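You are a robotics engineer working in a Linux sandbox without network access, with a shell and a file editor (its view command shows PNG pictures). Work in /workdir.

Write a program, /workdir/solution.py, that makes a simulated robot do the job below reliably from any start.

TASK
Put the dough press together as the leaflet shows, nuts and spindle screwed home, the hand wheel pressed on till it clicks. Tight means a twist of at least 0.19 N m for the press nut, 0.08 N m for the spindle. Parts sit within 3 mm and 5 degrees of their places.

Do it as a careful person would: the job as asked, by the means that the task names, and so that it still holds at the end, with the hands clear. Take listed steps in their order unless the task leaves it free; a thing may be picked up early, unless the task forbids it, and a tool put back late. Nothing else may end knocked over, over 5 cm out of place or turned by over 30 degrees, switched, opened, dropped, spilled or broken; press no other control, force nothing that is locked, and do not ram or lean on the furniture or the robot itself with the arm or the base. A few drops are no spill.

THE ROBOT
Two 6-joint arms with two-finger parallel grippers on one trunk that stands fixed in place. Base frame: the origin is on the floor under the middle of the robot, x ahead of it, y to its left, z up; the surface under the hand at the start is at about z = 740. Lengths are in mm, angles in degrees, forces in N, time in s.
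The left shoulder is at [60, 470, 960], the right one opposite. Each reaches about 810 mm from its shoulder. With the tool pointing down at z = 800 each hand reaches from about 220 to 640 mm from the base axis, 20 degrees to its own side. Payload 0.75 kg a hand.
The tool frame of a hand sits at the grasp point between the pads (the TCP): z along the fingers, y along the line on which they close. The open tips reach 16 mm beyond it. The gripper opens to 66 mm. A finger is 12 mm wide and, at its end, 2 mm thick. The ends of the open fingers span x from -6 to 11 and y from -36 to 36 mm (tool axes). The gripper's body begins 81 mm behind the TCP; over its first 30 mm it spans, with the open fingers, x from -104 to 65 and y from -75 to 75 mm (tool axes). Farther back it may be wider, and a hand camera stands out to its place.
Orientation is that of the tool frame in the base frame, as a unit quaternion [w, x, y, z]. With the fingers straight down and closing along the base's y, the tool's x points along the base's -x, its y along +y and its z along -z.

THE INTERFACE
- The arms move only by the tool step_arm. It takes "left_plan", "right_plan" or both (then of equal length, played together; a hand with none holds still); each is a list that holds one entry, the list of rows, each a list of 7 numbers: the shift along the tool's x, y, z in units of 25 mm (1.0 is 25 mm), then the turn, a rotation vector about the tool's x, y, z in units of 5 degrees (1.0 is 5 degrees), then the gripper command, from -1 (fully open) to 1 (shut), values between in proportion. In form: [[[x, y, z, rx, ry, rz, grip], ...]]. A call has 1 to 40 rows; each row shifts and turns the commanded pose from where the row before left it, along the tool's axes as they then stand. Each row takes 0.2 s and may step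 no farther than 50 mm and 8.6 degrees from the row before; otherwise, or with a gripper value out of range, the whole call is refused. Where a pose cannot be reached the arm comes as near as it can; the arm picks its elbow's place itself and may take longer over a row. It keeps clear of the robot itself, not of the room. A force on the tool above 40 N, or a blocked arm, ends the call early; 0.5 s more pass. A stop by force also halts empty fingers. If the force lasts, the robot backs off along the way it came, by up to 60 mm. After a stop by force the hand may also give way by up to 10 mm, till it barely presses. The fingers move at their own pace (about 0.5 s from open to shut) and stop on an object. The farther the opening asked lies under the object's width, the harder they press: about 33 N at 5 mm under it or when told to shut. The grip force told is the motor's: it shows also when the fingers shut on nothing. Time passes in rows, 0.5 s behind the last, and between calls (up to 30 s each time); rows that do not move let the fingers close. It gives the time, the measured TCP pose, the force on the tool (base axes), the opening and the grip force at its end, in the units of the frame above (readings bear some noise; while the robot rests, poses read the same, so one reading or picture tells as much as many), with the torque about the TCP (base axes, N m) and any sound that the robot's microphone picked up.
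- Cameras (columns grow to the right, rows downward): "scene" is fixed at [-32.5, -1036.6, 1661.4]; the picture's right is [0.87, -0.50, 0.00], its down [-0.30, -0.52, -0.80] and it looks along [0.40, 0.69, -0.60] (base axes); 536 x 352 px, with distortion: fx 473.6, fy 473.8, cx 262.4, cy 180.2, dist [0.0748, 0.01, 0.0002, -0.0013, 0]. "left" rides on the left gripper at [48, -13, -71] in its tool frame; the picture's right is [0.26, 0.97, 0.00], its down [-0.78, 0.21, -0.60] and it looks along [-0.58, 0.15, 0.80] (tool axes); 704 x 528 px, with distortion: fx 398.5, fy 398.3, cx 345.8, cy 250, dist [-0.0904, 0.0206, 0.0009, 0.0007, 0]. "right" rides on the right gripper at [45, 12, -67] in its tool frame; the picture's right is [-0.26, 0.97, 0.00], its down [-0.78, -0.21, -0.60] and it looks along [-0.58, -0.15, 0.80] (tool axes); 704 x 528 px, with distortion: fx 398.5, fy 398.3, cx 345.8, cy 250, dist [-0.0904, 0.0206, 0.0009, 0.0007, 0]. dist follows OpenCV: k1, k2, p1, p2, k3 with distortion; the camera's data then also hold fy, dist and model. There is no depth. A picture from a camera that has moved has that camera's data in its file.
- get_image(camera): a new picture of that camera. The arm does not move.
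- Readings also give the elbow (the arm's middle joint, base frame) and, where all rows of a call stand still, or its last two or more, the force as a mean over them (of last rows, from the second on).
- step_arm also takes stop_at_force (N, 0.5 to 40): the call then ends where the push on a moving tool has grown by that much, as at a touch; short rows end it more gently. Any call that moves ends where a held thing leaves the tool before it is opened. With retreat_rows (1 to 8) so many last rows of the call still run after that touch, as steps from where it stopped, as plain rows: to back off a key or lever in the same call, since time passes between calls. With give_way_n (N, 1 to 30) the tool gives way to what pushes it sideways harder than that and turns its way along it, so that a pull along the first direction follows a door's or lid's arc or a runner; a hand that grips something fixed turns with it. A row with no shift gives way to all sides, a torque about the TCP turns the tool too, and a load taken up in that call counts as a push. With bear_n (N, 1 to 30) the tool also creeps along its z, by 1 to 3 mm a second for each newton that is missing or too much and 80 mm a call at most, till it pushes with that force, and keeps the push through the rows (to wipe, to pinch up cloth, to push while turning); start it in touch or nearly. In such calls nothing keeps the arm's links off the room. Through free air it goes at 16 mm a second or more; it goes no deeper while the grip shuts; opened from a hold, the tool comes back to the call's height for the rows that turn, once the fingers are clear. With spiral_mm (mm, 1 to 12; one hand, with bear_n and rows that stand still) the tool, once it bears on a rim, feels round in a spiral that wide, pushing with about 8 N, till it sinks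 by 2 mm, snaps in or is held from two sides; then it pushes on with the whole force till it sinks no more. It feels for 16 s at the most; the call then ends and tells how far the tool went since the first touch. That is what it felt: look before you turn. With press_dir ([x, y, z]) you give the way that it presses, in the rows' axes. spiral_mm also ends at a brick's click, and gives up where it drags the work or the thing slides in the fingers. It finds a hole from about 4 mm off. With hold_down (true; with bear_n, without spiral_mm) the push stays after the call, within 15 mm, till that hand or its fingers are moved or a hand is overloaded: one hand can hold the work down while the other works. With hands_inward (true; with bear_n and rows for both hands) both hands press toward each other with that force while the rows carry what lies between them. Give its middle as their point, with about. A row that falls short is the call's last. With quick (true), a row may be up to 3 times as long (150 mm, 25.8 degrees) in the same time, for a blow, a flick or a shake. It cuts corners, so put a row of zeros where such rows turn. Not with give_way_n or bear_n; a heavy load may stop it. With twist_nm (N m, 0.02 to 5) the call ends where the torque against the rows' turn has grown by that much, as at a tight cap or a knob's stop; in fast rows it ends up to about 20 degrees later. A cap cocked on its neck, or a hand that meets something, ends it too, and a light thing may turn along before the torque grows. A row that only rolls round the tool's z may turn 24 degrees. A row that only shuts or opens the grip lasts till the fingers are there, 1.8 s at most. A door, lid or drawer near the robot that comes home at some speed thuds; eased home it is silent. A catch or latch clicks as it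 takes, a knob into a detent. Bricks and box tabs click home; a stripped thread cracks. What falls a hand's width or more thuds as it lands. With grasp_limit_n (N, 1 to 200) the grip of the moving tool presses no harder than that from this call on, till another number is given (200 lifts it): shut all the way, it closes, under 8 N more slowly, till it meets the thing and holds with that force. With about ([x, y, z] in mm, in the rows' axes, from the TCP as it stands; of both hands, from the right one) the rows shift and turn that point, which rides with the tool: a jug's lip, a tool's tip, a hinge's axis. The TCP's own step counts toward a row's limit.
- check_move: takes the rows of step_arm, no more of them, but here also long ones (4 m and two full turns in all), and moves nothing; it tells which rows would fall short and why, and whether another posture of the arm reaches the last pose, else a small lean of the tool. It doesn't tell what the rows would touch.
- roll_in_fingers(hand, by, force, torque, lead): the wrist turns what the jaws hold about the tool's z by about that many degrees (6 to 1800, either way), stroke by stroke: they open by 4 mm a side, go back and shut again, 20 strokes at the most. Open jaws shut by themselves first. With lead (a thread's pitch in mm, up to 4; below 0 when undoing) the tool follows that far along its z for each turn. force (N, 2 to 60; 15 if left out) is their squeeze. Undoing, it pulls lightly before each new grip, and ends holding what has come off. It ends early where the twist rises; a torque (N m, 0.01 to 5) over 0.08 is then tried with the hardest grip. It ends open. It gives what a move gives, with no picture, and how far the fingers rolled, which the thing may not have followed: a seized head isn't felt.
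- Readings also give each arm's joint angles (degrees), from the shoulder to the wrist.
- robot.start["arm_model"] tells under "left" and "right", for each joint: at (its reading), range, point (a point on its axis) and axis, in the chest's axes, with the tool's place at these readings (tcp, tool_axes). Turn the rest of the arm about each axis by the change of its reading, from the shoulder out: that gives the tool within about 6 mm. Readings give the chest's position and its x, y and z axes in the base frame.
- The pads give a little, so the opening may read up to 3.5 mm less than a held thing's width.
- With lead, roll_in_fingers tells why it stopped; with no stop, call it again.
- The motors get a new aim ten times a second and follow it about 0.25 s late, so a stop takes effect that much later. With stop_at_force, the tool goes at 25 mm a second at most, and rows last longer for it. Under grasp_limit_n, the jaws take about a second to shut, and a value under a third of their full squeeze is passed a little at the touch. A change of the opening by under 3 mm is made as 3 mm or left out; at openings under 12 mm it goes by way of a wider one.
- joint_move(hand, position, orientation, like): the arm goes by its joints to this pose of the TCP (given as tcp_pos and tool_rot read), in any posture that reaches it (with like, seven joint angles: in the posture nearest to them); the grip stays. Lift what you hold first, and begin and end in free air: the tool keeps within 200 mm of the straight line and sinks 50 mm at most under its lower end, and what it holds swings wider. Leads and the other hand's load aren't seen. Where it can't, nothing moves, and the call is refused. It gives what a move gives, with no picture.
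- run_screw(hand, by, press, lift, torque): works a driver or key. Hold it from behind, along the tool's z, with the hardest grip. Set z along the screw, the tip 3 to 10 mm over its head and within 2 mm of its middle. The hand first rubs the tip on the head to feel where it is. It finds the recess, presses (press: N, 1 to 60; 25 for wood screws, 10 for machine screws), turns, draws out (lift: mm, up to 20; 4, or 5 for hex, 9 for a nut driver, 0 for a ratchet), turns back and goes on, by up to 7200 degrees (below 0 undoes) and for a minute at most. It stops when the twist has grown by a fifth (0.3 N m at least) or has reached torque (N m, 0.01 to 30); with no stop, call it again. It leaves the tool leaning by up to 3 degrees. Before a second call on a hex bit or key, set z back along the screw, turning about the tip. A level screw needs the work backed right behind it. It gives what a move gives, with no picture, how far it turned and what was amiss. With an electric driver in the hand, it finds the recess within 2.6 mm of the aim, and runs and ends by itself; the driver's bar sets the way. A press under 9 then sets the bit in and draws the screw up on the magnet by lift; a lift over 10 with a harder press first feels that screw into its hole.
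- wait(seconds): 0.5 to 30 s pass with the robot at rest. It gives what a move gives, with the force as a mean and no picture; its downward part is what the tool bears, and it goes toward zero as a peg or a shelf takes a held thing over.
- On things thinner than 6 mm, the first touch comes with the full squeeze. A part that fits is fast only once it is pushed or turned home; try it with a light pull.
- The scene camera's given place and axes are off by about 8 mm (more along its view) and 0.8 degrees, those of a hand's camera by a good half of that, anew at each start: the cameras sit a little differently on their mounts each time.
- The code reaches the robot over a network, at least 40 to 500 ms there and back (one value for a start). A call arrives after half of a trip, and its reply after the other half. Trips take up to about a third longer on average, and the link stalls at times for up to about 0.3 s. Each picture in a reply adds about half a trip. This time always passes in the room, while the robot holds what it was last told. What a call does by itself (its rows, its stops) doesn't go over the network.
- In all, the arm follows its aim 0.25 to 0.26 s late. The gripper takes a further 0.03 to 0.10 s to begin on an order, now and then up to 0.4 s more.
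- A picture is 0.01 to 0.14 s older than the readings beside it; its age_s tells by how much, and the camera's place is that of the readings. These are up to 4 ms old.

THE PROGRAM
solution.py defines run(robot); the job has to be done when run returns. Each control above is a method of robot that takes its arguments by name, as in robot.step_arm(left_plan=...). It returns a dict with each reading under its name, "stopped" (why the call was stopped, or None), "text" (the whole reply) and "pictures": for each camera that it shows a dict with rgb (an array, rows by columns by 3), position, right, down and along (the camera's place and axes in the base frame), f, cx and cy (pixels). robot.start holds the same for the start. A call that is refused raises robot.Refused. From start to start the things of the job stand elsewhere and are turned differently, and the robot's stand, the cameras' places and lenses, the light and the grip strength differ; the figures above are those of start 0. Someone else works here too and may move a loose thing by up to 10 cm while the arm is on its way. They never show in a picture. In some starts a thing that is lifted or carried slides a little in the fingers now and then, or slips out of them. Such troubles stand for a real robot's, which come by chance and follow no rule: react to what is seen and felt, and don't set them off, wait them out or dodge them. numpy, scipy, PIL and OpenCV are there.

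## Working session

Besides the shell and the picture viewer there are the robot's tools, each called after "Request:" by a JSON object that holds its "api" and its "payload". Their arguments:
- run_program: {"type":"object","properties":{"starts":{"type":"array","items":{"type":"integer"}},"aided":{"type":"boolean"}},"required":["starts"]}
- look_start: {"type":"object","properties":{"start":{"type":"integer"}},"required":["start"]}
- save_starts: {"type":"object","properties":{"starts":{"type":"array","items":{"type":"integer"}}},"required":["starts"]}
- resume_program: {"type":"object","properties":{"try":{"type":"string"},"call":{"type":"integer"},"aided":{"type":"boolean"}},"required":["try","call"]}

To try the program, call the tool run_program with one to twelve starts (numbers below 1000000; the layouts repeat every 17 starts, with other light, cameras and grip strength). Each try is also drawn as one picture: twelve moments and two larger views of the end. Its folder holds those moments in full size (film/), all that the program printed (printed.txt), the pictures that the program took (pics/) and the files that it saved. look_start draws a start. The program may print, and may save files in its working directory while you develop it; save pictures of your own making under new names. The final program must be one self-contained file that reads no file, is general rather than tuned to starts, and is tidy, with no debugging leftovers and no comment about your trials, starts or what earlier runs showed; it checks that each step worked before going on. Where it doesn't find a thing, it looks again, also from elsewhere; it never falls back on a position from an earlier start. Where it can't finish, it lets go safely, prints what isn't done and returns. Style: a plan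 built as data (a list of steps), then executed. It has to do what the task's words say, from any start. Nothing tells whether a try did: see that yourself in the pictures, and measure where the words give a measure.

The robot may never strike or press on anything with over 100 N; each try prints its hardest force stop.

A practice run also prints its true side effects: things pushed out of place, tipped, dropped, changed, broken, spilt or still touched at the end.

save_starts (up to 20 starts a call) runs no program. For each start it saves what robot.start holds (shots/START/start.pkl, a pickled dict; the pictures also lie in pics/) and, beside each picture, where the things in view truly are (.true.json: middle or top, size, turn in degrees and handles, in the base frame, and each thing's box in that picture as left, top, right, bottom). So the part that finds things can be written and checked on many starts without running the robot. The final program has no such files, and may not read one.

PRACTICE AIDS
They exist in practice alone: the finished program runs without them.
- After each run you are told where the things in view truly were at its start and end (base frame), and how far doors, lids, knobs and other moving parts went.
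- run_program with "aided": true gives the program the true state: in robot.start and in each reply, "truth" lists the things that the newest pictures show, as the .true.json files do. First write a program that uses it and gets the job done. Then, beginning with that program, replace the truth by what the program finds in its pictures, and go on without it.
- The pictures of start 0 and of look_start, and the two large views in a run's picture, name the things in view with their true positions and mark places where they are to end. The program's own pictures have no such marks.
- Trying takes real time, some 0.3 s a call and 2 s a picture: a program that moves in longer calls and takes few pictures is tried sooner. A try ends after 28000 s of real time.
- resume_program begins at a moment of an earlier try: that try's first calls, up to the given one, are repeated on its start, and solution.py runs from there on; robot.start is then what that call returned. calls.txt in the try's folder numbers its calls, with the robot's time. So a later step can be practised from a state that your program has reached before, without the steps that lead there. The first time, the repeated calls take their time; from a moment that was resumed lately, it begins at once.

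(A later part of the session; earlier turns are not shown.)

```bash
cd /workdir; cat src/55_things.py src/60_bench.py
```

```text
# ---------------------------------------------------------------- the things and how they are found

Sighting = namedtuple('Sighting', 'pose quality paint merit seen')

UPRIGHT, ANY_TILT = np.zeros(1), np.arange(-180, 180, 5)
HALF_TURNS, ANY_TURN = np.array([0, 180]), np.arange(0, 360, 15)

# A place for the pads: the part's width there, the height on the part, the point (x, z) of the pads that goes to that
# height, the tool's tilts against the part's axis at which the camera sees the part go in, the tool's turns, and by
# how much wider than the part the fingers open.
Hold = namedtuple('Hold', 'width height pad tilts turns play', defaults=[np.arange(-25, 71, 5), ANY_TURN, 10])
Hold.opening = property(lambda hold: hold.width + hold.play)


class Thing:
    def __init__(self, name, shape, hand, *holds, least=0.5, more=()):
        """The holds serve to put it on the press; these and more serve to move it about.  least: the poorest fit to believe."""
        self.name, self.shape, self.hand, self.holds, self.least = name, shape, hand, holds, least
        self.grabs = [hold._replace(tilts=ANY_TILT) for hold in (*holds, *more) if hold.tilts is not UPRIGHT]
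        self.pose = self.seat = self.last = self.home = None
        self.dropped, self.jammed, self.misses, self.mistaken = False, False, [], []

    @property
    def middle(self):
        return apply(self.pose, (0, 0, self.shape.height / 2))

    @property
    def is_lost(self):
        return self.dropped and self.pose is None and self.seat is None and self.last is not None

    def lose(self, near):
        self.pose, self.seat, self.last, self.dropped = None, None, near, True

    def believes(self, sighting):
        return sighting.quality >= self.least and sighting.seen >= 22 and sighting.quality + sighting.paint / 2 >= self.least + 0.2

    def is_sure(self, sighting):
        return sighting.merit >= self.least + 0.8 or sighting.quality >= self.least + 0.2


def parts():
    """The parts of the press, the easiest to tell first."""
    def at_tips(width, height):
        return Hold(width, height, (3.5, 13), play=6)

    wheel = Hold(49.5, 7.5, (3.5, 11), turns=np.arange(22.5, 360, 45))
    return [*[Thing(name, shape, 'left', Hold(52, 8.5, (3.5, 12)), more=[at_tips(52, 4), at_tips(52, 10)])
              for name, shape in (('noodle die', NOODLE_DIE), ('ribbon die', RIBBON_DIE))],
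            Thing('piston', PISTON, 'left', Hold(16, 56, (3.5, 8)), more=[Hold(16, 40, (3.5, 12)), Hold(43, 5, (3.5, 11))]),
            Thing('barrel', BARREL, 'left', Hold(51, 40, (3, 5)), least=0.6, more=[Hold(51, 29, (3.5, 8))]),
            Thing('yoke', YOKE, 'right', Hold(26, 7.5, (3.5, 11), turns=HALF_TURNS), Hold(24, 17, (3.5, 12.5)), least=0.6),
            Thing('hand wheel', WHEEL, 'right', wheel, more=[wheel._replace(height=11, pad=(3.5, 13), play=7)]),
            *[Thing(name, NUT, 'right', Hold(25.4, 9.5, (1.5, 11), UPRIGHT), Hold(25.4, 9.5, (3.5, 11)),
                    more=[at_tips(25.4, 7), at_tips(25.4, 13)]) for name in ('first nut', 'second nut')],
            Thing('spindle', SPINDLE, 'right', Hold(22, 37, (1.5, 11), UPRIGHT), Hold(22, 36, (3, 9), np.arange(55, 71, 5)),
                  least=0.4, more=[Hold(11.6, 14, (3.5, 11)), at_tips(10, 51)])]


def slot_heading(view, T):
    """Which way the slots run on a ribbon die that lies at T."""
    spots = grid(*[np.linspace(-12, 12, 61)] * 2, [DIE_TOP]).reshape(61, 61, 3)
    pixels = view.project(apply(T, spots))
    across_x, across_y = np.gradient(sample(view.tone, pixels).mean(2))
    shown = view.cells(pixels)[2] & (norm(spots[..., :2], axis=2) < 12)
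    return np.degrees(np.angle(((across_y - 1j * across_x)[shown] ** 2).sum())) / 2


def judge(view, shape, match, others):
    inside, outside = (share[0] for share in view.painted(shape, match.pose, match.pose[None], others)) if shape.finish else (1, 0)
    return Sighting(view.arm.camera(view) @ match.pose, match.quality, inside, match.quality + inside - 0.7 * outside, match.seen)


def sight(view, shape, T, sigma, others=(), height=2.5, tilt=0.5):
    """Measures a thing that lies about at the pose T; others (shape, pose) may hide it.  Poses are in the base frame."""
    back, into = inv(view.arm.camera(view)), carry(frame(T[:3, :3]) @ shift(z=-shape.height / 2))
    turn = 15 if shape is WHEEL else min(1.5 * sigma, 500 / shape.radius)
    doubt = into @ spread(sigma, sigma, height, tilt, tilt, turn) @ into.T
    others = [(other, back @ pose) for other, pose in others]
    match = view.locate(shape, back @ T, doubt, others)
    if shape is RIBBON_DIE:
        match = match._replace(pose=match.pose @ frame(Rz(slot_heading(view, match.pose))))
    return judge(view, shape, match, others)


def weight(sighting):
    """Of two ways of lying that fit a picture alike, the one that accounts for more of its edges weighs more."""
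    return sighting.merit + 0.4 * np.log(sighting.seen + 1)


def agreement(view, shape, T):
    T = inv(view.arm.camera(view)) @ T
    return view.scan(shape, T, T[None], 4)[0]


def search(view, shape, tilts, spots, floor, sway, others=(), yaws=None):
    """Sightings of a thing that lies over one of the spots at one of the tilts, give or take sway."""
    back, poses, scores, found = inv(view.arm.camera(view)), [], [], []
    for tilt in tilts:
        level = apply(shape.resting(tilt, 0, (0, 0), floor), (0, 0, shape.height / 2))[2]
        P, turns = apply(back, np.c_[spots, np.full(len(spots), level)]), yaws
        rows, columns, free = view.cells(view.project(P))
        if yaws is None:
            free &= (P[:, 2] > 60) & (P[:, 2] < 620) & (view.busy[rows, columns] > 0.01)
            if shape.finish:
                free &= cv2.blur(view.paints[shape.finish], (9, 9))[rows, columns] > 0.35
            period = 360 if tilt % 180 else shape.period
            turns = np.arange(0, period, max(min(15, 400 / shape.radius), 2.5 * sway)) if period else [0]
        patch = np.where(free | (yaws is not None), (spots // max(90, 2 * shape.radius)) @ (1, 100), np.nan)
        for inside in (patch == k for k in np.unique(patch[~np.isnan(patch)])):
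            width = float(np.clip(900 / P[inside, 2].mean(), 2 + shape.radius / 70, 6))
            for yaw in turns:
                poses.append(shape.resting(tilt, yaw, spots[inside], floor))
                scores.append(view.scan(shape, back @ poses[-1][inside.sum() // 2], back @ poses[-1], width, most=50))
    if not poses:
        return []
    poses, scores = np.concatenate(poses), np.concatenate(scores)
    ends, least = apply(poses, [(0, 0, 0), (0, 0, shape.height)]), max(0.2, 0.55 * scores.max())
    while len(found) < 3 and scores.max() > least:
        best = scores.argmax()
        one = sight(view, shape, poses[best], 3 + shape.radius / 70, others, 2.5 + sway / 4, sway)
        found.append(one._replace(merit=one.merit - (sway + max(floor - 2 - shape.lowest(one.pose), 0)) / 100))
        scores[norm(ends - ends[best], axis=2).max(1) < 18] = 0
    return found


# ---------------------------------------------------------------- the bench: what stands where, and ways through it

ROBOT_FRONT, ROBOT_TOP, CRUISE = 185, 835, 822
PLATFORM = Shape(900, 95, Box((-300, -700, 0), (ROBOT_FRONT, 700, ROBOT_TOP - TABLE), 'T', step=100))
LOOKOUTS = [((520, 380), 400, 0), ((520, 200), 400, 0), ((330, 290), 380, -15), ((330, 110), 380, -15), ((500, 0), 440, 10)]
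PATIENCE = 3600  # seconds, after which nothing is searched for or tried again
STAND_VIEWS = [(300, 10, 0), (300, 10, 60), (350, 32, 0), (300, 10, -60)]


class Bench:
    def __init__(self, robot):
        self.robot = robot
        self.arms = {hand: Arm(robot, hand) for hand in SIDE}
        self.gauge, self.stand_found, self.stand_touched = Gauge(list(self.arms.values())), False, False
        self.parts = {part.name: part for part in parts()}
        self.trays = [Thing(hand + ' tray', TRAY, hand, least=0.35) for hand in SIDE]
        self.socket = Thing('socket', SOCKET, 'right', Hold(24, 13, (3.5, 11)), least=0.55)
        self.things = [*self.trays, *self.parts.values(), self.socket]

    def mounted(self, skip=None):
        """The parts on the press, with their poses in the stand's frame."""
        return [(part.shape, part.seat) for part in self.parts.values() if part.seat is not None and part is not skip]

    def solids(self, skip=None):
        """The shape and pose of all that stands on the table."""
        found = [(TRAY_RIM if thing.shape is TRAY else thing.shape, thing.pose) for thing in self.things
                 if thing.pose is not None and thing.seat is None and thing is not skip]
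        if self.stand_found:
            found += [(shape, self.gauge.stand @ seat) for shape, seat in [(STAND, np.eye(4)), *self.mounted(skip)]]
        return found

    @property
    def far_edge(self):
        """Where the leaflet may begin, behind the trays."""
        return max([tray.middle[0] + 152 for tray in self.trays if tray.pose is not None], default=690)

    def clearance(self, tools, balls, solids, floor=TABLE):
        """At each of the tool's poses, how far the balls that ride on it keep from the room."""
        P, r = apply(tools, balls[:, :3]), balls[:, 3]
        room = np.minimum(P[..., 2] - floor, 0.94 * (self.far_edge - P[..., 0]) + 0.34 * (P[..., 2] - TABLE))
        for shape, pose in [(PLATFORM, shift(z=TABLE)), *solids]:
            near = (norm(P[..., :2] - pose[:2, 3], axis=-1) - r < shape.radius + shape.height * np.sin(np.radians(lean(pose))) + 30) \
                & (P[..., 2] - r < pose[2, 3] + shape.height + min(shape.radius, 26) + 5)
            if near.any():
                room[near] = np.minimum(room[near], shape.distance(apply(inv(pose), P[near])))
        return np.minimum((room - r).min(-1), 30)

    def balls(self, arm):
        balls = hand_balls(arm.hand, max(arm.opening, arm.gap))
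        if arm.held:
            rim = apply(arm.grip, arm.held.shape.rim[::max(1, len(arm.held.shape.rim) // 45)])
            balls = np.vstack([balls, np.c_[rim, np.zeros(len(rim))]])
        return balls

    @property
    def at_work(self):
        return min(self.arms.values(), key=lambda arm: arm.parked)

    @property
    def is_late(self):
        return max(arm.reply['t'] for arm in self.arms.values()) > PATIENCE

    def other(self, arm):
        return next(one for one in self.arms.values() if one is not arm)

    def route(self, arm, goal):
        """Joint angles that lead straight up, across and straight down to the goal."""
        balls, solids, rises = self.balls(arm), self.solids(), np.arange(0, 261, 10.0)
        columns = [joints_for(arm.hand, frame(p=np.outer(rises, (0, 0, 1))) @ T) for T in (arm.pose, goal)]
        costs = []
        for column in columns:
            tools = forward(arm.hand, column)
            room, low = self.clearance(tools, balls, solids), (apply(tools, balls[:, :3])[..., 2] - balls[:, 3]).min(1)
            costs.append(4 * np.maximum(min(room[0], 3) - 1 - np.minimum.accumulate(room), 0) + 0.02 * rises
                         + np.maximum(18 - room, 0) + 0.3 * np.maximum(CRUISE - low, 0))
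        choices = [(costs[0][i] + costs[1][j], i, j) for i in range(0, len(rises), 2) for j in range(0, len(rises), 2)]
        best = None
        for cost, i, j in sorted(choices):
            if best and cost >= best[0]:
                break
            across = np.linspace(columns[0][i], columns[1][j], 16)
            room = self.clearance(forward(arm.hand, across), balls, solids).min()
            if best is None or cost + max(18 - room, 0) < best[0]:
                best = cost + max(18 - room, 0), room, columns[0][:i + 1], across, columns[1][j::-1]
        log('  route', arm.hand, goal[:3, 3], 'cost', best[0], 'room', best[1], len(best[2]), len(best[4]))  #dbg
        if best[1] < 2:
            raise Trouble('no free way for the %s hand' % arm.hand)
        return best[2:]

    def go(self, arm, goal):
        """Takes the hand through free air to the goal, with the other hand out of the way."""
        self.park(self.other(arm))
        self.travel(arm, goal)

    def travel(self, arm, goal):
        arm.parked = False
        for _ in range(3):
            up, across, down = self.route(arm, goal)
            if arm.lost and len(up) > 1:
                arm.follow(up, 0.4)
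                up = up[:0]
            if arm.lost:
                arm.regain()
            paces = np.r_[np.linspace(0.25, 0.8, len(up)), np.full(len(across), 0.7 if arm.held else 1), np.linspace(0.8, 0.25, len(down))]
            if arm.follow(np.vstack([up, across, down]), paces):
                return
        raise Trouble('the %s arm is held up' % arm.hand)

    def park(self, arm):
        if not arm.parked:
            self.travel(arm, pointing(arm.hand, (320, 430 * SIDE[arm.hand], 1020)))
            arm.parked, arm.opening = True, 0 if arm.held else FULL_OPENING

    def viewpoint(self, arm, point, distance, pitch=0, roll=0, row=-0.2):
        """A pose within reach from which the hand's camera sees the point."""
        for more in range(0, 60, 4):
            T = pointing(arm.hand, point, pitch + more, roll)
            T[:3, 3] -= T[:3, :3] @ (arm.mount @ [0, row * (distance + more), distance + more, 1])[:3]
            if slack(inverse(arm.hand, T)) > 1 and self.clearance(T[None], self.balls(arm), self.solids())[0] > 20:
                return T
        return None

    def look(self, arm, *where):
        """A picture from a viewpoint; empty fingers open wide for it."""
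        opening, arm.opening = arm.opening, arm.opening if arm.held else FULL_OPENING
        T = self.viewpoint(arm, *where)
        wide, arm.opening = arm.opening, opening
        if T is not None:
            self.go(arm, T)
            if arm.opening != wide:
                arm.set_opening(wide)
        return arm.picture()

    def landmark(self, arm):
        """The shape by which the stand is told, and what may hide it, in the stand's frame."""
        yoke = self.parts['yoke']
        hiding = [(arm.held.shape, inv(self.gauge.stand) @ arm.pose @ arm.grip)] if arm.held else []
        return STAND if yoke.seat is None else YOKED_STAND, self.mounted(yoke) + hiding

    def see_stand(self, view):
        """The stand's pose as this picture shows it, or None."""
        match = self.gauge.see_stand(view, *self.landmark(view.arm))
        self.stand_touched &= match is None
        return match and view.arm.camera(view) @ match.pose

    def touch_stand(self):
        self.gauge.loosen(1.5)
        self.stand_touched = True

    def free_spots(self, spots, radius, skip=None):
        """Those of the spots where a thing of this radius has room beside the known ones."""
        spots = spots[(spots[:, 0] > ROBOT_FRONT + radius) & (spots[:, 0] < self.far_edge + 10 - radius)]
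        for shape, pose in self.solids(skip):
            if shape is not TRAY_RIM:
                spots = spots[shape.distance(apply(inv(pose), np.c_[spots, np.full(len(spots), TRAY_FLOOR + 6)])) > radius]
        return spots

    def off_trays(self, spots):
        """How far the spots lie outside the trays' rims; less than 0 on a tray."""
        inside = [abs((spots - tray.pose[:2, 3]) @ tray.pose[:2, :2]) for tray in self.trays if tray.pose is not None]
        return np.min([np.full(len(spots), 999.0)] + [combine(one[:, 0] - 140, one[:, 1] - 125) for one in inside], 0)

    def lies(self, part, spots):
        """How a part may lie over the spots.  One that has fallen may also be on the stand, or lean on something."""
        sizes, floor = (part.shape.radius, part.shape.height / 2), (TABLE + TRAY_FLOOR) / 2
        free = self.free_spots(spots, min(sizes) - 5, part)
        if not part.dropped:
            return [(part.shape.rests[:1], free, floor, 0.5)]
        on_stand = spots[plate_distance(self.gauge.state[None, 24:], spots) < 0]
        P = np.c_[spots, np.full(len(spots), TRAY_FLOOR + 6)]
        room = np.min([shape.distance(apply(inv(pose), P)) for shape, pose in self.solids(part)], 0)
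        levels = [RING_FLOOR, CRADLE_TOP] + [POST_TOP + YOKE_BAR] * (self.parts['yoke'].seat is not None)
        return [*[([tilt], free, floor, 0.5) for tilt in part.shape.rests],
                *[(part.shape.rests, on_stand, TABLE + level, 3) for level in levels],
                (range(15, 170, 15 if len(spots) < 1000 else 30), spots[(room > -15) & (room < max(sizes) + 5)], floor, 8)]

    def is_taken(self, thing, pose):
        """Whether something else fills the room that the thing would take at this pose."""
        core = apply(pose, thing.shape.core)
        return any((shape.distance(apply(inv(T), core)) < -0.5).mean() > 0.3 for shape, T in self.solids(thing))

    def sightings(self, thing, views, around=None, reach=0):
        """Searches the views for the thing; the best sighting comes first."""
        if thing.shape is TRAY:
            spots = grid(np.arange(420, 640, 8.0), SIDE[thing.hand] * np.arange(110, 480, 8.0))
            lies, yaws = [([0], spots, TABLE + 2, 0.5)], np.arange(-20, 21, 4)
        else:
            spots = grid(np.arange(190, 790, 4.0), np.arange(-680, 680, 4.0))
            if around is not None:
                spots = spots[norm(spots - around[:2], axis=1) < reach]
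            for wrong in thing.mistaken:
                spots = spots[norm(spots - wrong[:2], axis=1) > 15]
            lies, yaws = self.lies(thing, spots), None
        found = [one for view in views for lie in lies for one in search(view, thing.shape, *lie, self.solids(thing), yaws)
                 if thing.believes(one) and one.paint >= 0.55]
        if thing.shape is TRAY:
            return sorted(found, key=lambda one: -sum(agreement(view, TRAY, one.pose) for view in views))
        found = [one for one in found if not self.is_taken(thing, one.pose)]
        found.sort(key=lambda one: -(weight(one) if thing.dropped else one.merit) - 0.1 * (self.off_trays(one.pose[None, :2, 3])[0] < 0))
        log('  find', thing.name, [(one.pose[:3, 3].round().tolist(), round(lean(one.pose)), *np.round(one[1:], 2).tolist()) for one in found[:3]])  #dbg
        return found

    def find(self, thing, *where):
        for sighting in self.sightings(thing, *where)[:1]:
            thing.pose = sighting.pose

    def measure(self, part, view, sigma):
        """Measures a loose part from near by, and gives the sighting if it is to be believed.  Where its place is
        known only roughly, it may as well lie the other way round; one that has fallen may lean on something."""
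        others = self.solids(part)
        best = sight(view, part.shape, part.pose, sigma, others, min(sigma, 3))
        log('  loose', part.name, round(lean(part.pose)), best[1:], between(part.pose, best.pose))  #dbg
        for other in self.sightings(part, [view], part.middle, 45)[:1] if sigma > 5 else []:
            if weight(other) > weight(best) + 0.05 or not part.believes(best):
                best = other
        if part.dropped or part.shape in (SPINDLE, YOKE):
            other = sight(view, part.shape, best.pose, 2, others, 4, 8)
            log('  leaning', round(lean(other.pose)), other[1:])  #dbg
            best = other if other.quality > best.quality + 0.08 else best
        snap(part.name, view, [(part.shape, best.pose)])  #dbg
        if part.dropped or part.jammed: log('  measured', part.name, apply(best.pose, (0, 0, part.shape.height / 2)), round(lean(best.pose)), best[1:], 'truly', truly(part))  #dbg
        if not part.believes(best):
            return None
        part.pose = best.pose
        part.last = part.middle
        return best

    def inspect(self, arm, part):
        """Takes a close look at what may be the part.  One that has fallen should show alike from a second side."""
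        first = self.measure(part, self.look(arm, part.middle, 175, 0, 0, -0.05), 7)
        if not first or not part.dropped:
            return first
        for roll in (75, -75):
            view = self.look(arm, part.middle, 175, 0, roll, -0.05)
            second = sight(view, part.shape, first.pose, 2.5, self.solids(part), 2.5, 2)
            log('  second side', second[1:], between(first.pose, second.pose))  #dbg
            snap('side', view, [(part.shape, second.pose)])  #dbg
            if part.believes(second) and norm(between(first.pose, second.pose)[:3]) < 8:
                return first
        return first._replace(quality=0, merit=first.merit - 1)

    def lookouts(self, part):
        """The arms and ways of looking for a part: about where it was last, then all over the table."""
        arms = sorted(self.arms.values(), key=lambda arm: (arm.parked, arm.hand != part.hand))
        if part.last is not None:
            spot = (*part.last[:2], TABLE + 10)
            near = [arm for arm in arms if norm(spot - SHOULDER[arm.hand]) < 780]
            yield from ((arm, spot, *way) for arm in near for way in ((280, 0, 0), (340, 0, 60), (300, 25, -60)))
        for arm in sorted(arms, key=lambda arm: arm.hand != part.hand):
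            yield from ((arm, (x, SIDE[arm.hand] * y, TABLE + 10), distance, pitch, 0, -0.12) for (x, y), distance, pitch in LOOKOUTS)

    def look_for(self, part):
        """Searches for a part, and takes a closer look at all that may be it."""
        if self.is_late:
            raise Trouble('there is no time left to look for the %s' % part.name)
        maybe, seen = [], []
        for arm, *where in self.lookouts(part):
            part.pose = None
            view = self.look(arm, *where)
            snap('lookout', view, [])  #dbg
            for sighting in self.sightings(part, [view])[:2]:
                part.pose = sighting.pose
                if all(norm(part.middle - spot) > 20 for spot in seen):
                    seen.append(part.middle)
                    near = arm if norm(part.middle - SHOULDER[arm.hand]) < 740 else self.arms['left' if part.middle[1] > 0 else 'right']
                    close = self.inspect(near, part)
                    if close and part.is_sure(close):
                        return
                    maybe += [close] * bool(close)
        part.pose, part.dropped = max(maybe, key=lambda one: one.merit).pose if maybe else None, True
        if not maybe:
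            part.mistaken = []
            raise Trouble('the %s is nowhere to be seen' % part.name)
```

Request:
{"api": "run_program", "payload": {"starts": [74,75,76,77,78,79,80,81,82,83]}}

```text
start 74: the program ran to its end; ended at 1284 s after 624 calls; force stops 0; side effects: none; picture: runs/038_start74/film.png
truly, at the start (base frame, mm): press stand middle [528.0, -21.0, 823.0], turned -107.0 degrees; ribbon die middle [413.0, 307.0, 752.0], turned 153.0 degrees; noodle die middle [458.0, 222.0, 752.0], turned -39.0 degrees; press barrel middle [553.0, 363.0, 773.0], turned 14.0 degrees; piston middle [573.0, 189.0, 776.0], turned 14.0 degrees; yoke middle [580.0, -290.0, 754.0], turned -90.0 degrees; press nut middle [323.0, -135.0, 747.0], turned 44.0 degrees; press nut middle [440.0, -187.0, 751.0], turned -96.0 degrees; spindle middle [471.0, -255.0, 754.0], turned -146.0 degrees; hand wheel middle [491.0, -348.0, 752.0], turned -3.0 degrees; yoke tray middle [510.0, -290.0, 752.0], turned -90.0 degrees; barrel tray middle [512.0, 269.0, 747.0], turned -93.0 degrees
truly, at the end (base frame, mm): press stand middle [302.0, -16.0, 823.0], turned -177.0 degrees; ribbon die middle [300.0, 25.0, 762.0], turned -177.0 degrees; noodle die middle [302.0, -47.0, 803.0], turned -155.0 degrees; press barrel middle [302.0, -47.0, 835.0], turned -7.0 degrees; piston middle [303.0, -48.0, 843.0], turned -27.0 degrees; yoke middle [302.0, -47.0, 892.0], turned 2.0 degrees; press nut middle [353.0, -44.0, 901.0], turned 97.0 degrees; press nut middle [253.0, -48.0, 901.0], turned -173.0 degrees; spindle middle [302.0, -47.0, 903.0], turned -10.0 degrees; hand wheel middle [302.0, -47.0, 926.0], turned 14.0 degrees; teal t-shirt middle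 [466.0, 545.0, 775.0], its own corners (two of the hem, then the upper outer ends) [[532.0, 541.0, 741.0], [474.0, 540.0, 741.0], [431.0, 640.0, 741.0], [521.0, 467.0, 746.0]], the middle of its top edge [379.0, 546.0, 748.0], 19% lying open; blue tea towel middle [490.0, -626.0, 761.0], its own corners [[480.0, -572.0, 741.0], [561.0, -721.0, 741.0], [509.0, -716.0, 757.0], [394.0, -517.0, 741.0]], 23% lying open; yoke tray middle [512.0, -288.0, 752.0], turned -90.0 degrees; barrel tray middle [512.0, 269.0, 747.0], turned -93.0 degrees; orange dish cloth middle [235.0, -721.0, 752.0], its own corners [[193.0, -702.0, 741.0], [156.0, -744.0, 740.0], [329.0, -819.0, 741.0], [309.0, -644.0, 741.0]], 46% lying open
Trying to screw the spindle home: the spindle slipped out of the fingers
The press is put together.

start 75: the program ran to its end; ended at 1119 s after 614 calls; force stops 0; side effects: none; picture: runs/038_start75/film.png
truly, at the start (base frame, mm): press stand middle [406.0, 27.0, 823.0], turned -73.0 degrees; ribbon die middle [461.0, 357.0, 752.0], turned 140.0 degrees; noodle die middle [402.0, 201.0, 752.0], turned 95.0 degrees; press barrel middle [582.0, 354.0, 773.0], turned -121.0 degrees; piston middle [532.0, 220.0, 776.0], turned 108.0 degrees; yoke middle [572.0, -345.0, 754.0], turned -125.0 degrees; press nut middle [323.0, -125.0, 747.0], turned -73.0 degrees; press nut middle [334.0, -187.0, 747.0], turned 32.0 degrees; spindle middle [394.0, -385.0, 754.0], turned 1.0 degrees; hand wheel middle [481.0, -194.0, 752.0], turned -171.0 degrees; barrel tray middle [510.0, 270.0, 747.0], turned -90.0 degrees; yoke tray middle [510.0, -290.0, 752.0], turned -90.0 degrees
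truly, at the end (base frame, mm): press stand middle [288.0, 2.0, 823.0], turned -178.0 degrees; ribbon die middle [288.0, 43.0, 762.0], turned 2.0 degrees; noodle die middle [289.0, -29.0, 803.0], turned -38.0 degrees; press barrel middle [290.0, -29.0, 835.0], turned -130.0 degrees; piston middle [290.0, -29.0, 843.0], turned 65.0 degrees; yoke middle [288.0, -28.0, 892.0], turned -179.0 degrees; press nut middle [239.0, -29.0, 901.0], turned -101.0 degrees; press nut middle [339.0, -27.0, 901.0], turned 28.0 degrees; spindle middle [288.0, -28.0, 903.0], turned -59.0 degrees; hand wheel middle [288.0, -28.0, 926.0], turned 164.0 degrees; teal t-shirt middle [466.0, 545.0, 775.0], its own corners (two of the hem, then the upper outer ends) [[532.0, 541.0, 741.0], [474.0, 540.0, 741.0], [432.0, 639.0, 741.0], [521.0, 467.0, 746.0]], the middle of its top edge [379.0, 546.0, 748.0], 19% lying open; yoke tray middle [510.0, -290.0, 752.0], turned -90.0 degrees; blue tea towel middle [490.0, -627.0, 761.0], its own corners [[480.0, -572.0, 741.0], [561.0, -721.0, 741.0], [509.0, -717.0, 757.0], [394.0, -517.0, 741.0]], 23% lying open; barrel tray middle [510.0, 270.0, 747.0], turned -90.0 degrees; orange dish cloth middle [235.0, -721.0, 752.0], its own corners [[193.0, -702.0, 741.0], [155.0, -744.0, 740.0], [328.0, -819.0, 741.0], [309.0, -644.0, 741.0]], 46% lying open
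The press is put together.

start 76: the program ran to its end; ended at 1232 s after 604 calls; force stops 0; side effects: none; picture: runs/038_start76/film.png
truly, at the start (base frame, mm): press stand middle [596.0, 138.0, 823.0], turned 93.0 degrees; ribbon die middle [476.0, 405.0, 752.0], turned 1.0 degrees; noodle die middle [532.0, 312.0, 752.0], turned 163.0 degrees; press barrel middle [575.0, 454.0, 773.0], turned 80.0 degrees; piston middle [662.0, 348.0, 776.0], turned 76.0 degrees; yoke middle [685.0, -168.0, 754.0], turned 103.0 degrees; press nut middle [438.0, -38.0, 747.0], turned 140.0 degrees; press nut middle [347.0, -101.0, 747.0], turned -148.0 degrees; spindle middle [545.0, -121.0, 754.0], turned 72.0 degrees; hand wheel middle [584.0, -262.0, 752.0], turned -61.0 degrees; barrel tray middle [559.0, 384.0, 747.0], turned -90.0 degrees; yoke tray middle [575.0, -202.0, 752.0], turned -89.0 degrees; teal t-shirt middle [516.0, 645.0, 775.0], its own corners (two of the hem, then the upper outer ends) [[582.0, 641.0, 741.0], [524.0, 640.0, 741.0], [482.0, 739.0, 741.0], [571.0, 567.0, 746.0]], the middle of its top edge [429.0, 646.0, 748.0], 19% lying open
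truly, at the end (base frame, mm): press stand middle [310.0, -44.0, 823.0], turned 77.0 degrees; ribbon die middle [352.0, -54.0, 762.0], turned -103.0 degrees; noodle die middle [281.0, -38.0, 803.0], turned 107.0 degrees; press barrel middle [281.0, -38.0, 835.0], turned 8.0 degrees; piston middle [281.0, -38.0, 843.0], turned 19.0 degrees; yoke middle [281.0, -38.0, 892.0], turned -103.0 degrees; press nut middle [269.0, -86.0, 901.0], turned 140.0 degrees; press nut middle [292.0, 11.0, 901.0], turned -149.0 degrees; spindle middle [281.0, -38.0, 903.0], turned -24.0 degrees; hand wheel middle [281.0, -38.0, 926.0], turned -16.0 degrees; orange dish cloth middle [285.0, -621.0, 752.0], its own corners [[243.0, -602.0, 741.0], [205.0, -644.0, 740.0], [378.0, -719.0, 741.0], [359.0, -544.0, 741.0]], 46% lying open; blue tea towel middle [540.0, -527.0, 761.0], its own corners [[530.0, -472.0, 741.0], [611.0, -621.0, 741.0], [559.0, -617.0, 757.0], [444.0, -417.0, 741.0]], 23% lying open; barrel tray middle [559.0, 384.0, 747.0], turned -90.0 degrees; teal t-shirt middle [516.0, 645.0, 775.0], its own corners (two of the hem, then the upper outer ends) [[582.0, 641.0, 741.0], [524.0, 640.0, 741.0], [482.0, 739.0, 741.0], [571.0, 567.0, 746.0]], the middle of its top edge [429.0, 646.0, 748.0], 19% lying open
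The press is put together.

start 77: the program ran to its end; ended at 1168 s after 571 calls; force stops 0; side effects: none; picture: runs/038_start77/film.png
truly, at the start (base frame, mm): press stand middle [533.0, 4.0, 823.0], turned -85.0 degrees; ribbon die middle [478.0, 379.0, 752.0], turned -170.0 degrees; noodle die middle [441.0, 252.0, 752.0], turned 141.0 degrees; press barrel middle [567.0, 298.0, 773.0], turned 101.0 degrees; piston middle [549.0, 369.0, 776.0], turned 6.0 degrees; yoke middle [634.0, -344.0, 754.0], turned 32.0 degrees; press nut middle [445.0, -187.0, 751.0], turned -8.0 degrees; press nut middle [438.0, -272.0, 751.0], turned 165.0 degrees; spindle middle [640.0, -243.0, 754.0], turned 55.0 degrees; hand wheel middle [493.0, -386.0, 752.0], turned -168.0 degrees; barrel tray middle [548.0, 280.0, 747.0], turned -95.0 degrees; teal t-shirt middle [516.0, 545.0, 775.0], its own corners (two of the hem, then the upper outer ends) [[582.0, 541.0, 741.0], [524.0, 540.0, 741.0], [482.0, 639.0, 741.0], [571.0, 467.0, 746.0]], the middle of its top edge [429.0, 546.0, 748.0], 19% lying open
truly, at the end (base frame, mm): press stand middle [331.0, -10.0, 823.0], turned 129.0 degrees; ribbon die middle [364.0, 16.0, 762.0], turned -51.0 degrees; noodle die middle [308.0, -29.0, 803.0], turned 136.0 degrees; press barrel middle [309.0, -30.0, 835.0], turned 67.0 degrees; piston middle [309.0, -30.0, 843.0], turned -31.0 degrees; yoke middle [308.0, -29.0, 892.0], turned 129.0 degrees; press nut middle [339.0, -68.0, 901.0], turned -106.0 degrees; press nut middle [276.0, 10.0, 901.0], turned 35.0 degrees; spindle middle [308.0, -29.0, 903.0], turned -111.0 degrees; hand wheel middle [308.0, -29.0, 926.0], turned 156.0 degrees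; teal t-shirt middle [516.0, 545.0, 775.0], its own corners (two of the hem, then the upper outer ends) [[582.0, 541.0, 741.0], [524.0, 540.0, 741.0], [482.0, 639.0, 741.0], [571.0, 467.0, 746.0]], the middle of its top edge [429.0, 546.0, 748.0], 19% lying open; yoke tray middle [560.0, -290.0, 752.0], turned -90.0 degrees; blue tea towel middle [540.0, -627.0, 761.0], its own corners [[530.0, -572.0, 741.0], [611.0, -721.0, 741.0], [559.0, -717.0, 757.0], [444.0, -517.0, 741.0]], 23% lying open; barrel tray middle [548.0, 280.0, 747.0], turned -95.0 degrees; orange dish cloth middle [285.0, -721.0, 752.0], its own corners [[243.0, -702.0, 741.0], [205.0, -744.0, 740.0], [378.0, -819.0, 741.0], [359.0, -644.0, 741.0]], 46% lying open
The press is put together.

start 78: the program ran to its end; ended at 1127 s after 618 calls; force stops 0; side effects: none; picture: runs/038_start78/film.png
truly, at the start (base frame, mm): press stand middle [487.0, -21.0, 823.0], turned -92.0 degrees; ribbon die middle [438.0, 270.0, 752.0], turned -96.0 degrees; noodle die middle [421.0, 194.0, 752.0], turned 50.0 degrees; press barrel middle [573.0, 214.0, 773.0], turned 98.0 degrees; piston middle [536.0, 116.0, 776.0], turned 76.0 degrees; yoke middle [586.0, -349.0, 754.0], turned -89.0 degrees; press nut middle [338.0, -177.0, 747.0], turned 24.0 degrees; press nut middle [269.0, -202.0, 747.0], turned -9.0 degrees; spindle middle [643.0, -405.0, 754.0], turned -80.0 degrees; hand wheel middle [476.0, -448.0, 752.0], turned -122.0 degrees; barrel tray middle [502.0, 213.0, 747.0], turned -96.0 degrees; yoke tray middle [516.0, -351.0, 752.0], turned -89.0 degrees
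truly, at the end (base frame, mm): press stand middle [352.0, 8.0, 823.0], turned 148.0 degrees; ribbon die middle [375.0, 43.0, 762.0], turned 144.0 degrees; noodle die middle [337.0, -18.0, 803.0], turned 77.0 degrees; press barrel middle [337.0, -17.0, 835.0], turned 65.0 degrees; piston middle [337.0, -17.0, 843.0], turned 42.0 degrees; yoke middle [336.0, -17.0, 892.0], turned -32.0 degrees; press nut middle [294.0, 9.0, 901.0], turned 14.0 degrees; press nut middle [379.0, -44.0, 901.0], turned -59.0 degrees; spindle middle [336.0, -17.0, 903.0], turned -113.0 degrees; hand wheel middle [336.0, -17.0, 926.0], turned 22.0 degrees; teal t-shirt middle [466.0, 495.0, 775.0], its own corners (two of the hem, then the upper outer ends) [[532.0, 491.0, 741.0], [474.0, 490.0, 741.0], [432.0, 589.0, 741.0], [521.0, 417.0, 746.0]], the middle of its top edge [379.0, 496.0, 748.0], 19% lying open; yoke tray middle [516.0, -351.0, 752.0], turned -89.0 degrees; blue tea towel middle [490.0, -677.0, 761.0], its own corners [[480.0, -622.0, 741.0], [561.0, -771.0, 741.0], [509.0, -767.0, 757.0], [394.0, -567.0, 741.0]], 23% lying open; barrel tray middle [505.0, 217.0, 747.0], turned -98.0 degrees; orange dish cloth middle [235.0, -771.0, 752.0], its own corners [[193.0, -752.0, 741.0], [155.0, -794.0, 740.0], [328.0, -869.0, 741.0], [309.0, -694.0, 741.0]], 46% lying open
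The press is put together.

start 79: the program ran to its end; ended at 1064 s after 610 calls; force stops 0; side effects: none; picture: runs/038_start79/film.png
truly, at the start (base frame, mm): press stand middle [500.0, 56.0, 823.0], turned -75.0 degrees; ribbon die middle [436.0, 357.0, 752.0], turned 49.0 degrees; noodle die middle [427.0, 252.0, 752.0], turned 146.0 degrees; press barrel middle [536.0, 393.0, 773.0], turned -79.0 degrees; piston middle [584.0, 326.0, 776.0], turned -40.0 degrees; yoke middle [567.0, -257.0, 754.0], turned -89.0 degrees; press nut middle [394.0, -93.0, 747.0], turned 125.0 degrees; press nut middle [374.0, -233.0, 751.0], turned 125.0 degrees; spindle middle [497.0, -265.0, 754.0], turned 180.0 degrees; hand wheel middle [437.0, -312.0, 752.0], turned 42.0 degrees; barrel tray middle [496.0, 334.0, 747.0], turned -79.0 degrees; yoke tray middle [497.0, -257.0, 752.0], turned -89.0 degrees; teal t-shirt middle [466.0, 595.0, 775.0], its own corners (two of the hem, then the upper outer ends) [[532.0, 591.0, 741.0], [474.0, 590.0, 741.0], [432.0, 689.0, 741.0], [521.0, 517.0, 746.0]], the middle of its top edge [379.0, 596.0, 748.0], 19% lying open; pink t-shirt middle [685.0, 604.0, 774.0], its own corners (two of the hem, then the upper outer ends) [[705.0, 650.0, 741.0], [701.0, 584.0, 741.0], [711.0, 515.0, 741.0], [649.0, 675.0, 741.0]], the middle of its top edge [693.0, 566.0, 796.0], 18% lying open
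truly, at the end (base frame, mm): press stand middle [314.0, 13.0, 823.0], turned 146.0 degrees; ribbon die middle [338.0, 47.0, 762.0], turned -30.0 degrees; noodle die middle [297.0, -13.0, 803.0], turned 172.0 degrees; press barrel middle [298.0, -13.0, 835.0], turned -122.0 degrees; piston middle [298.0, -13.0, 843.0], turned -89.0 degrees; yoke middle [297.0, -11.0, 892.0], turned -34.0 degrees; press nut middle [338.0, -40.0, 901.0], turned 109.0 degrees; press nut middle [256.0, 16.0, 901.0], turned -10.0 degrees; spindle middle [297.0, -11.0, 903.0], turned -140.0 degrees; hand wheel middle [297.0, -11.0, 926.0], turned 69.0 degrees; teal t-shirt middle [466.0, 595.0, 775.0], its own corners (two of the hem, then the upper outer ends) [[532.0, 591.0, 741.0], [474.0, 590.0, 741.0], [432.0, 689.0, 741.0], [521.0, 517.0, 746.0]], the middle of its top edge [379.0, 596.0, 748.0], 19% lying open; barrel tray middle [496.0, 334.0, 747.0], turned -79.0 degrees; blue tea towel middle [490.0, -577.0, 761.0], its own corners [[480.0, -522.0, 741.0], [561.0, -671.0, 741.0], [509.0, -667.0, 757.0], [394.0, -467.0, 741.0]], 23% lying open; orange dish cloth middle [235.0, -671.0, 752.0], its own corners [[193.0, -652.0, 741.0], [155.0, -694.0, 740.0], [328.0, -769.0, 741.0], [309.0, -594.0, 741.0]], 46% lying open; yoke tray middle [497.0, -257.0, 752.0], turned -89.0 degrees
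The press is put together.

start 80: the program ran to its end; ended at 1460 s after 675 calls; force stops 0; side effects: none; picture: runs/038_start80/film.png
truly, at the start (base frame, mm): press stand middle [609.0, 112.0, 823.0], turned -96.0 degrees; ribbon die middle [448.0, 393.0, 752.0], turned 172.0 degrees; noodle die middle [585.0, 300.0, 752.0], turned 177.0 degrees; press barrel middle [553.0, 448.0, 773.0], turned 167.0 degrees; piston middle [673.0, 285.0, 776.0], turned -169.0 degrees; yoke middle [632.0, -254.0, 754.0], turned -81.0 degrees; press nut middle [441.0, -41.0, 747.0], turned 54.0 degrees; press nut middle [325.0, -39.0, 747.0], turned -30.0 degrees; spindle middle [425.0, -281.0, 754.0], turned -76.0 degrees; hand wheel middle [551.0, -195.0, 752.0], turned -101.0 degrees; yoke tray middle [544.0, -214.0, 752.0], turned -87.0 degrees; barrel tray middle [561.0, 376.0, 747.0], turned -87.0 degrees
truly, at the end (base frame, mm): press stand middle [357.0, -12.0, 823.0], turned 148.0 degrees; ribbon die middle [379.0, 25.0, 762.0], turned 149.0 degrees; noodle die middle [341.0, -38.0, 803.0], turned -169.0 degrees; press barrel middle [341.0, -38.0, 835.0], turned 105.0 degrees; piston middle [340.0, -38.0, 843.0], turned 161.0 degrees; yoke middle [342.0, -38.0, 892.0], turned -32.0 degrees; press nut middle [384.0, -64.0, 901.0], turned -144.0 degrees; spindle middle [342.0, -38.0, 903.0], turned -133.0 degrees; hand wheel middle [342.0, -38.0, 926.0], turned -125.0 degrees; orange dish cloth middle [285.0, -621.0, 752.0], its own corners [[243.0, -602.0, 741.0], [206.0, -644.0, 740.0], [379.0, -719.0, 741.0], [359.0, -544.0, 741.0]], 46% lying open; blue tea towel middle [540.0, -526.0, 761.0], its own corners [[530.0, -472.0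, 741.0], [611.0, -621.0, 741.0], [559.0, -616.0, 757.0], [444.0, -417.0, 741.0]], 23% lying open; barrel tray middle [561.0, 376.0, 747.0], turned -87.0 degrees; teal t-shirt middle [516.0, 645.0, 775.0], its own corners (two of the hem, then the upper outer ends) [[582.0, 641.0, 741.0], [524.0, 640.0, 741.0], [481.0, 740.0, 741.0], [571.0, 567.0, 746.0]], the middle of its top edge [429.0, 646.0, 748.0], 19% lying open; yoke tray middle [540.0, -224.0, 752.0], turned -84.0 degrees
Trying to slide the stand within reach: the second nut slipped out of the fingers
The press is put together.

start 81: the program ran to its end; ended at 2597 s after 1151 calls; force stops 12, the hardest at 40 N; side effects: none; picture: runs/038_start81/film.png
truly, at the start (base frame, mm): press stand middle [411.0, -28.0, 823.0], turned -68.0 degrees; ribbon die middle [450.0, 304.0, 752.0], turned 111.0 degrees; noodle die middle [488.0, 188.0, 752.0], turned -1.0 degrees; press barrel middle [595.0, 271.0, 773.0], turned -29.0 degrees; piston middle [396.0, 203.0, 776.0], turned 41.0 degrees; yoke middle [605.0, -167.0, 755.0], turned -92.0 degrees; press nut middle [412.0, -229.0, 751.0], turned -53.0 degrees; press nut middle [271.0, -241.0, 747.0], turned -91.0 degrees; spindle middle [524.0, -380.0, 754.0], turned 145.0 degrees; hand wheel middle [505.0, -303.0, 752.0], turned 113.0 degrees; yoke tray middle [516.0, -280.0, 752.0], turned -92.0 degrees; barrel tray middle [509.0, 231.0, 747.0], turned -89.0 degrees
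truly, at the end (base frame, mm): press stand middle [297.0, 11.0, 823.0], turned 169.0 degrees; ribbon die middle [304.0, 51.0, 762.0], turned -11.0 degrees; noodle die middle [291.0, -19.0, 803.0], turned 49.0 degrees; press barrel middle [291.0, -19.0, 835.0], turned -10.0 degrees; piston middle [292.0, -19.0, 843.0], turned 11.0 degrees; yoke middle [292.0, -18.0, 892.0], turned 168.0 degrees; press nut middle [242.0, -8.0, 901.0], turned 176.0 degrees; press nut middle [340.0, -28.0, 901.0], turned -108.0 degrees; hand wheel middle [292.0, -18.0, 926.0], turned -166.0 degrees; teal t-shirt middle [466.0, 545.0, 775.0], its own corners (two of the hem, then the upper outer ends) [[532.0, 541.0, 741.0], [474.0, 540.0, 741.0], [431.0, 640.0, 741.0], [521.0, 467.0, 746.0]], the middle of its top edge [379.0, 546.0, 748.0], 19% lying open; blue tea towel middle [490.0, -626.0, 761.0], its own corners [[480.0, -572.0, 741.0], [561.0, -721.0, 741.0], [509.0, -716.0, 757.0], [394.0, -517.0, 741.0]], 23% lying open; yoke tray middle [517.0, -289.0, 752.0], turned -86.0 degrees; barrel tray middle [513.0, 231.0, 747.0], turned -88.0 degrees; orange dish cloth middle [235.0, -721.0, 752.0], its own corners [[193.0, -702.0, 741.0], [156.0, -744.0, 740.0], [329.0, -819.0, 741.0], [309.0, -644.0, 741.0]], 46% lying open
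The press is put together.

start 82: the program ran to its end; ended at 1108 s after 525 calls; force stops 0; side effects: none; picture: runs/038_start82/film.png
truly, at the start (base frame, mm): press stand middle [438.0, 4.0, 823.0], turned 109.0 degrees; ribbon die middle [531.0, 311.0, 752.0], turned 63.0 degrees; noodle die middle [406.0, 183.0, 752.0], turned -43.0 degrees; press barrel middle [495.0, 174.0, 773.0], turned 153.0 degrees; piston middle [389.0, 279.0, 776.0], turned -76.0 degrees; yoke middle [587.0, -276.0, 754.0], turned 95.0 degrees; press nut middle [310.0, -201.0, 747.0], turned -153.0 degrees; press nut middle [434.0, -134.0, 747.0], turned 112.0 degrees; spindle middle [416.0, -371.0, 754.0], turned 93.0 degrees; hand wheel middle [499.0, -370.0, 752.0], turned 7.0 degrees; yoke tray middle [510.0, -290.0, 752.0], turned -90.0 degrees; barrel tray middle [499.0, 272.0, 747.0], turned -77.0 degrees
truly, at the end (base frame, mm): press stand middle [325.0, -30.0, 823.0], turned 161.0 degrees; ribbon die middle [339.0, 9.0, 762.0], turned -23.0 degrees; noodle die middle [315.0, -58.0, 803.0], turned -29.0 degrees; press barrel middle [315.0, -58.0, 835.0], turned 132.0 degrees; piston middle [315.0, -57.0, 843.0], turned -104.0 degrees; yoke middle [316.0, -58.0, 892.0], turned 161.0 degrees; press nut middle [363.0, -75.0, 901.0], turned 160.0 degrees; press nut middle [268.0, -42.0, 901.0], turned 80.0 degrees; hand wheel middle [316.0, -58.0, 926.0], turned 22.0 degrees; teal t-shirt middle [466.0, 545.0, 775.0], its own corners (two of the hem, then the upper outer ends) [[532.0, 541.0, 741.0], [474.0, 540.0, 741.0], [432.0, 639.0, 741.0], [521.0, 467.0, 746.0]], the middle of its top edge [379.0, 546.0, 748.0], 19% lying open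; barrel tray middle [499.0, 272.0, 747.0], turned -77.0 degrees; blue tea towel middle [490.0, -627.0, 761.0], its own corners [[480.0, -572.0, 741.0], [561.0, -721.0, 741.0], [509.0, -717.0, 757.0], [394.0, -517.0, 741.0]], 23% lying open; yoke tray middle [510.0, -290.0, 752.0], turned -90.0 degrees; orange dish cloth middle [235.0, -721.0, 752.0], its own corners [[193.0, -702.0, 741.0], [155.0, -744.0, 740.0], [328.0, -819.0, 741.0], [309.0, -644.0, 741.0]], 46% lying open
The press is put together.

start 83: the program ran to its end; ended at 1056 s after 570 calls; force stops 0; side effects: none; picture: runs/038_start83/film.png
truly, at the start (base frame, mm): press stand middle [472.0, 122.0, 823.0], turned 32.0 degrees; ribbon die middle [489.0, 410.0, 752.0], turned 138.0 degrees; noodle die middle [539.0, 324.0, 752.0], turned -22.0 degrees; press barrel middle [585.0, 490.0, 773.0], turned -108.0 degrees; piston middle [453.0, 316.0, 776.0], turned 137.0 degrees; yoke middle [633.0, -210.0, 754.0], turned -91.0 degrees; press nut middle [440.0, -111.0, 751.0], turned -47.0 degrees; press nut middle [459.0, -30.0, 747.0], turned 110.0 degrees; spindle middle [646.0, -102.0, 754.0], turned -171.0 degrees; hand wheel middle [566.0, -282.0, 752.0], turned 174.0 degrees; yoke tray middle [563.0, -209.0, 752.0], turned -91.0 degrees; barrel tray middle [552.0, 396.0, 747.0], turned -85.0 degrees
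truly, at the end (base frame, mm): press stand middle [290.0, -14.0, 823.0], turned 85.0 degrees; ribbon die middle [333.0, -18.0, 762.0], turned 85.0 degrees; noodle die middle [260.0, -13.0, 803.0], turned -72.0 degrees; press barrel middle [260.0, -13.0, 835.0], turned -173.0 degrees; piston middle [260.0, -13.0, 843.0], turned 87.0 degrees; yoke middle [260.0, -11.0, 892.0], turned -95.0 degrees; press nut middle [265.0, 38.0, 901.0], turned 4.0 degrees; press nut middle [256.0, -62.0, 901.0], turned 139.0 degrees; hand wheel middle [260.0, -11.0, 926.0], turned -159.0 degrees; orange dish cloth middle [285.0, -621.0, 752.0], its own corners [[243.0, -602.0, 741.0], [205.0, -644.0, 740.0], [378.0, -719.0, 741.0], [359.0, -544.0, 741.0]], 46% lying open; blue tea towel middle [540.0, -527.0, 761.0], its own corners [[530.0, -472.0, 741.0], [611.0, -621.0, 741.0], [559.0, -617.0, 757.0], [444.0, -417.0, 741.0]], 23% lying open; barrel tray middle [552.0, 396.0, 747.0], turned -85.0 degrees; teal t-shirt middle [516.0, 645.0, 775.0], its own corners (two of the hem, then the upper outer ends) [[582.0, 641.0, 741.0], [524.0, 640.0, 741.0], [482.0, 739.0, 741.0], [571.0, 567.0, 746.0]], the middle of its top edge [429.0, 646.0, 748.0], 19% lying open; yoke tray middle [563.0, -207.0, 752.0], turned -91.0 degrees
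The press is put together.
```

```bash
cd /workdir; for s in 74 80 81; do echo "--- $s"; grep "=== \|TROUBLE" runs/038_start$s/log.txt | cut -c1-140; done; ls runs/038_start80 | head -30; ls runs/038_start80/film
```

```text
--- 74
=== STEP 0 check the hand cameras t 0.0 cpu 0.23 calls 0
=== STEP 1 look over the left side t 29.4 cpu 1.35 calls 20
=== STEP 2 look over the right side t 62.2 cpu 7.9 calls 40
=== STEP 3 slide the stand within reach t 98.9 cpu 19.35 calls 59
=== STEP 4 look over the right side again t 278.6 cpu 28.93 calls 140
=== STEP 5 look over the left side again t 309.5 cpu 42.39 calls 158
=== STEP 6 lay the noodle die in the cradle t 353.7 cpu 49.88 calls 177
=== STEP 7 lay the ribbon die in its ring t 420.9 cpu 52.47 calls 202
=== STEP 8 set the barrel on the die t 471.0 cpu 54.67 calls 228
=== STEP 9 put the piston in the barrel t 537.9 cpu 56.66 calls 254
=== STEP 10 free the yoke if it is stuck t 589.1 cpu 58.99 calls 281
=== STEP 11 put the yoke on the studs t 589.1 cpu 58.99 calls 281
=== STEP 12 put its tray back if it was moved t 633.8 cpu 61.51 calls 305
=== STEP 13 screw the first nut home t 633.8 cpu 61.51 calls 305
=== STEP 14 screw the second nut home t 836.1 cpu 66.69 calls 415
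=== STEP 15 screw the spindle home t 1014.5 cpu 71.23 calls 498
TROUBLE the spindle slipped out of the fingers
=== STEP 16 press the hand wheel on t 1224.6 cpu 84.33 calls 593
=== STEP 17 end t 1279.4 cpu 86.24 calls 623
--- 80
=== STEP 0 check the hand cameras t 0.0 cpu 0.32 calls 0
=== STEP 1 look over the left side t 31.8 cpu 1.44 calls 20
=== STEP 2 look over the right side t 67.5 cpu 6.83 calls 40
=== STEP 3 slide the stand within reach t 106.6 cpu 20.21 calls 59
TROUBLE the second nut slipped out of the fingers
=== STEP 4 look over the right side again t 442.8 cpu 38.97 calls 203
=== STEP 5 look over the left side again t 475.4 cpu 52.2 calls 221
=== STEP 6 lay the noodle die in the cradle t 522.8 cpu 58.89 calls 240
=== STEP 7 lay the ribbon die in its ring t 575.6 cpu 61.15 calls 265
=== STEP 8 set the barrel on the die t 631.4 cpu 64.66 calls 294
=== STEP 9 put the piston in the barrel t 679.6 cpu 66.69 calls 317
=== STEP 10 free the yoke if it is stuck t 743.8 cpu 69.57 calls 351
=== STEP 11 put the yoke on the studs t 743.8 cpu 69.57 calls 351
=== STEP 12 put its tray back if it was moved t 793.0 cpu 72.45 calls 375
=== STEP 13 screw the first nut home t 793.0 cpu 72.45 calls 375
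=== STEP 14 screw the second nut home t 986.2 cpu 77.34 calls 464
=== STEP 15 screw the spindle home t 1177.8 cpu 82.02 calls 552
=== STEP 16 press the hand wheel on t 1385.1 cpu 88.4 calls 641
=== STEP 17 end t 1453.9 cpu 90.4 calls 673
--- 81
=== STEP 0 check the hand cameras t 0.0 cpu 0.3 calls 0
=== STEP 1 look over the left side t 33.0 cpu 1.45 calls 20
=== STEP 2 look over the right side t 69.7 cpu 6.92 calls 40
=== STEP 3 slide the stand within reach t 108.2 cpu 19.21 calls 59
=== STEP 4 look over the right side again t 280.5 cpu 26.4 calls 131
=== STEP 5 look over the left side again t 314.8 cpu 37.88 calls 149
=== STEP 6 lay the noodle die in the cradle t 360.2 cpu 44.57 calls 168
=== STEP 7 lay the ribbon die in its ring t 411.7 cpu 47.13 calls 191
=== STEP 8 set the barrel on the die t 456.3 cpu 49.33 calls 213
=== STEP 9 put the piston in the barrel t 503.9 cpu 51.35 calls 237
=== STEP 10 free the yoke if it is stuck t 557.7 cpu 53.79 calls 263
=== STEP 11 put the yoke on the studs t 1622.4 cpu 83.82 calls 725
=== STEP 12 put its tray back if it was moved t 1680.9 cpu 86.87 calls 750
=== STEP 13 screw the first nut home t 1807.5 cpu 113.45 calls 808
=== STEP 14 screw the second nut home t 2091.3 cpu 121.14 calls 921
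=== STEP 15 screw the spindle home t 2303.9 cpu 126.78 calls 1025
=== STEP 16 press the hand wheel on t 2526.5 cpu 134.1 calls 1118
=== STEP 17 end t 2592.1 cpu 136.64 calls 1150
calls.txt
film
film.png
log.txt
pics
printed.txt
s001_survey.jpg
s002_survey.jpg
s003_survey.jpg
s004_survey.jpg
s005_first_nut.jpg
s006_first_nut.jpg
s007_held.jpg
s008_first_nut.jpg
s009_second_nut.jpg
s010_second_nut.jpg
s011_held.jpg
s012_lookout.jpg
s013_second_nut.jpg
s014_side.jpg
s015_second_nut.jpg
s016_second_nut.jpg
s017_held.jpg
s018_offered.jpg
s019_offered.jpg
s020_offered.jpg
s021_held.jpg
s022_second_nut.jpg
s023_survey.jpg
s024_survey.jpg
00_0s.png
01_35s.png
02_98s.png
03_163s.png
04_233s.png
05_327s.png
06_517s.png
07_711s.png
08_877s.png
09_1037s.png
10_1282s.png
11_1460s.png
```

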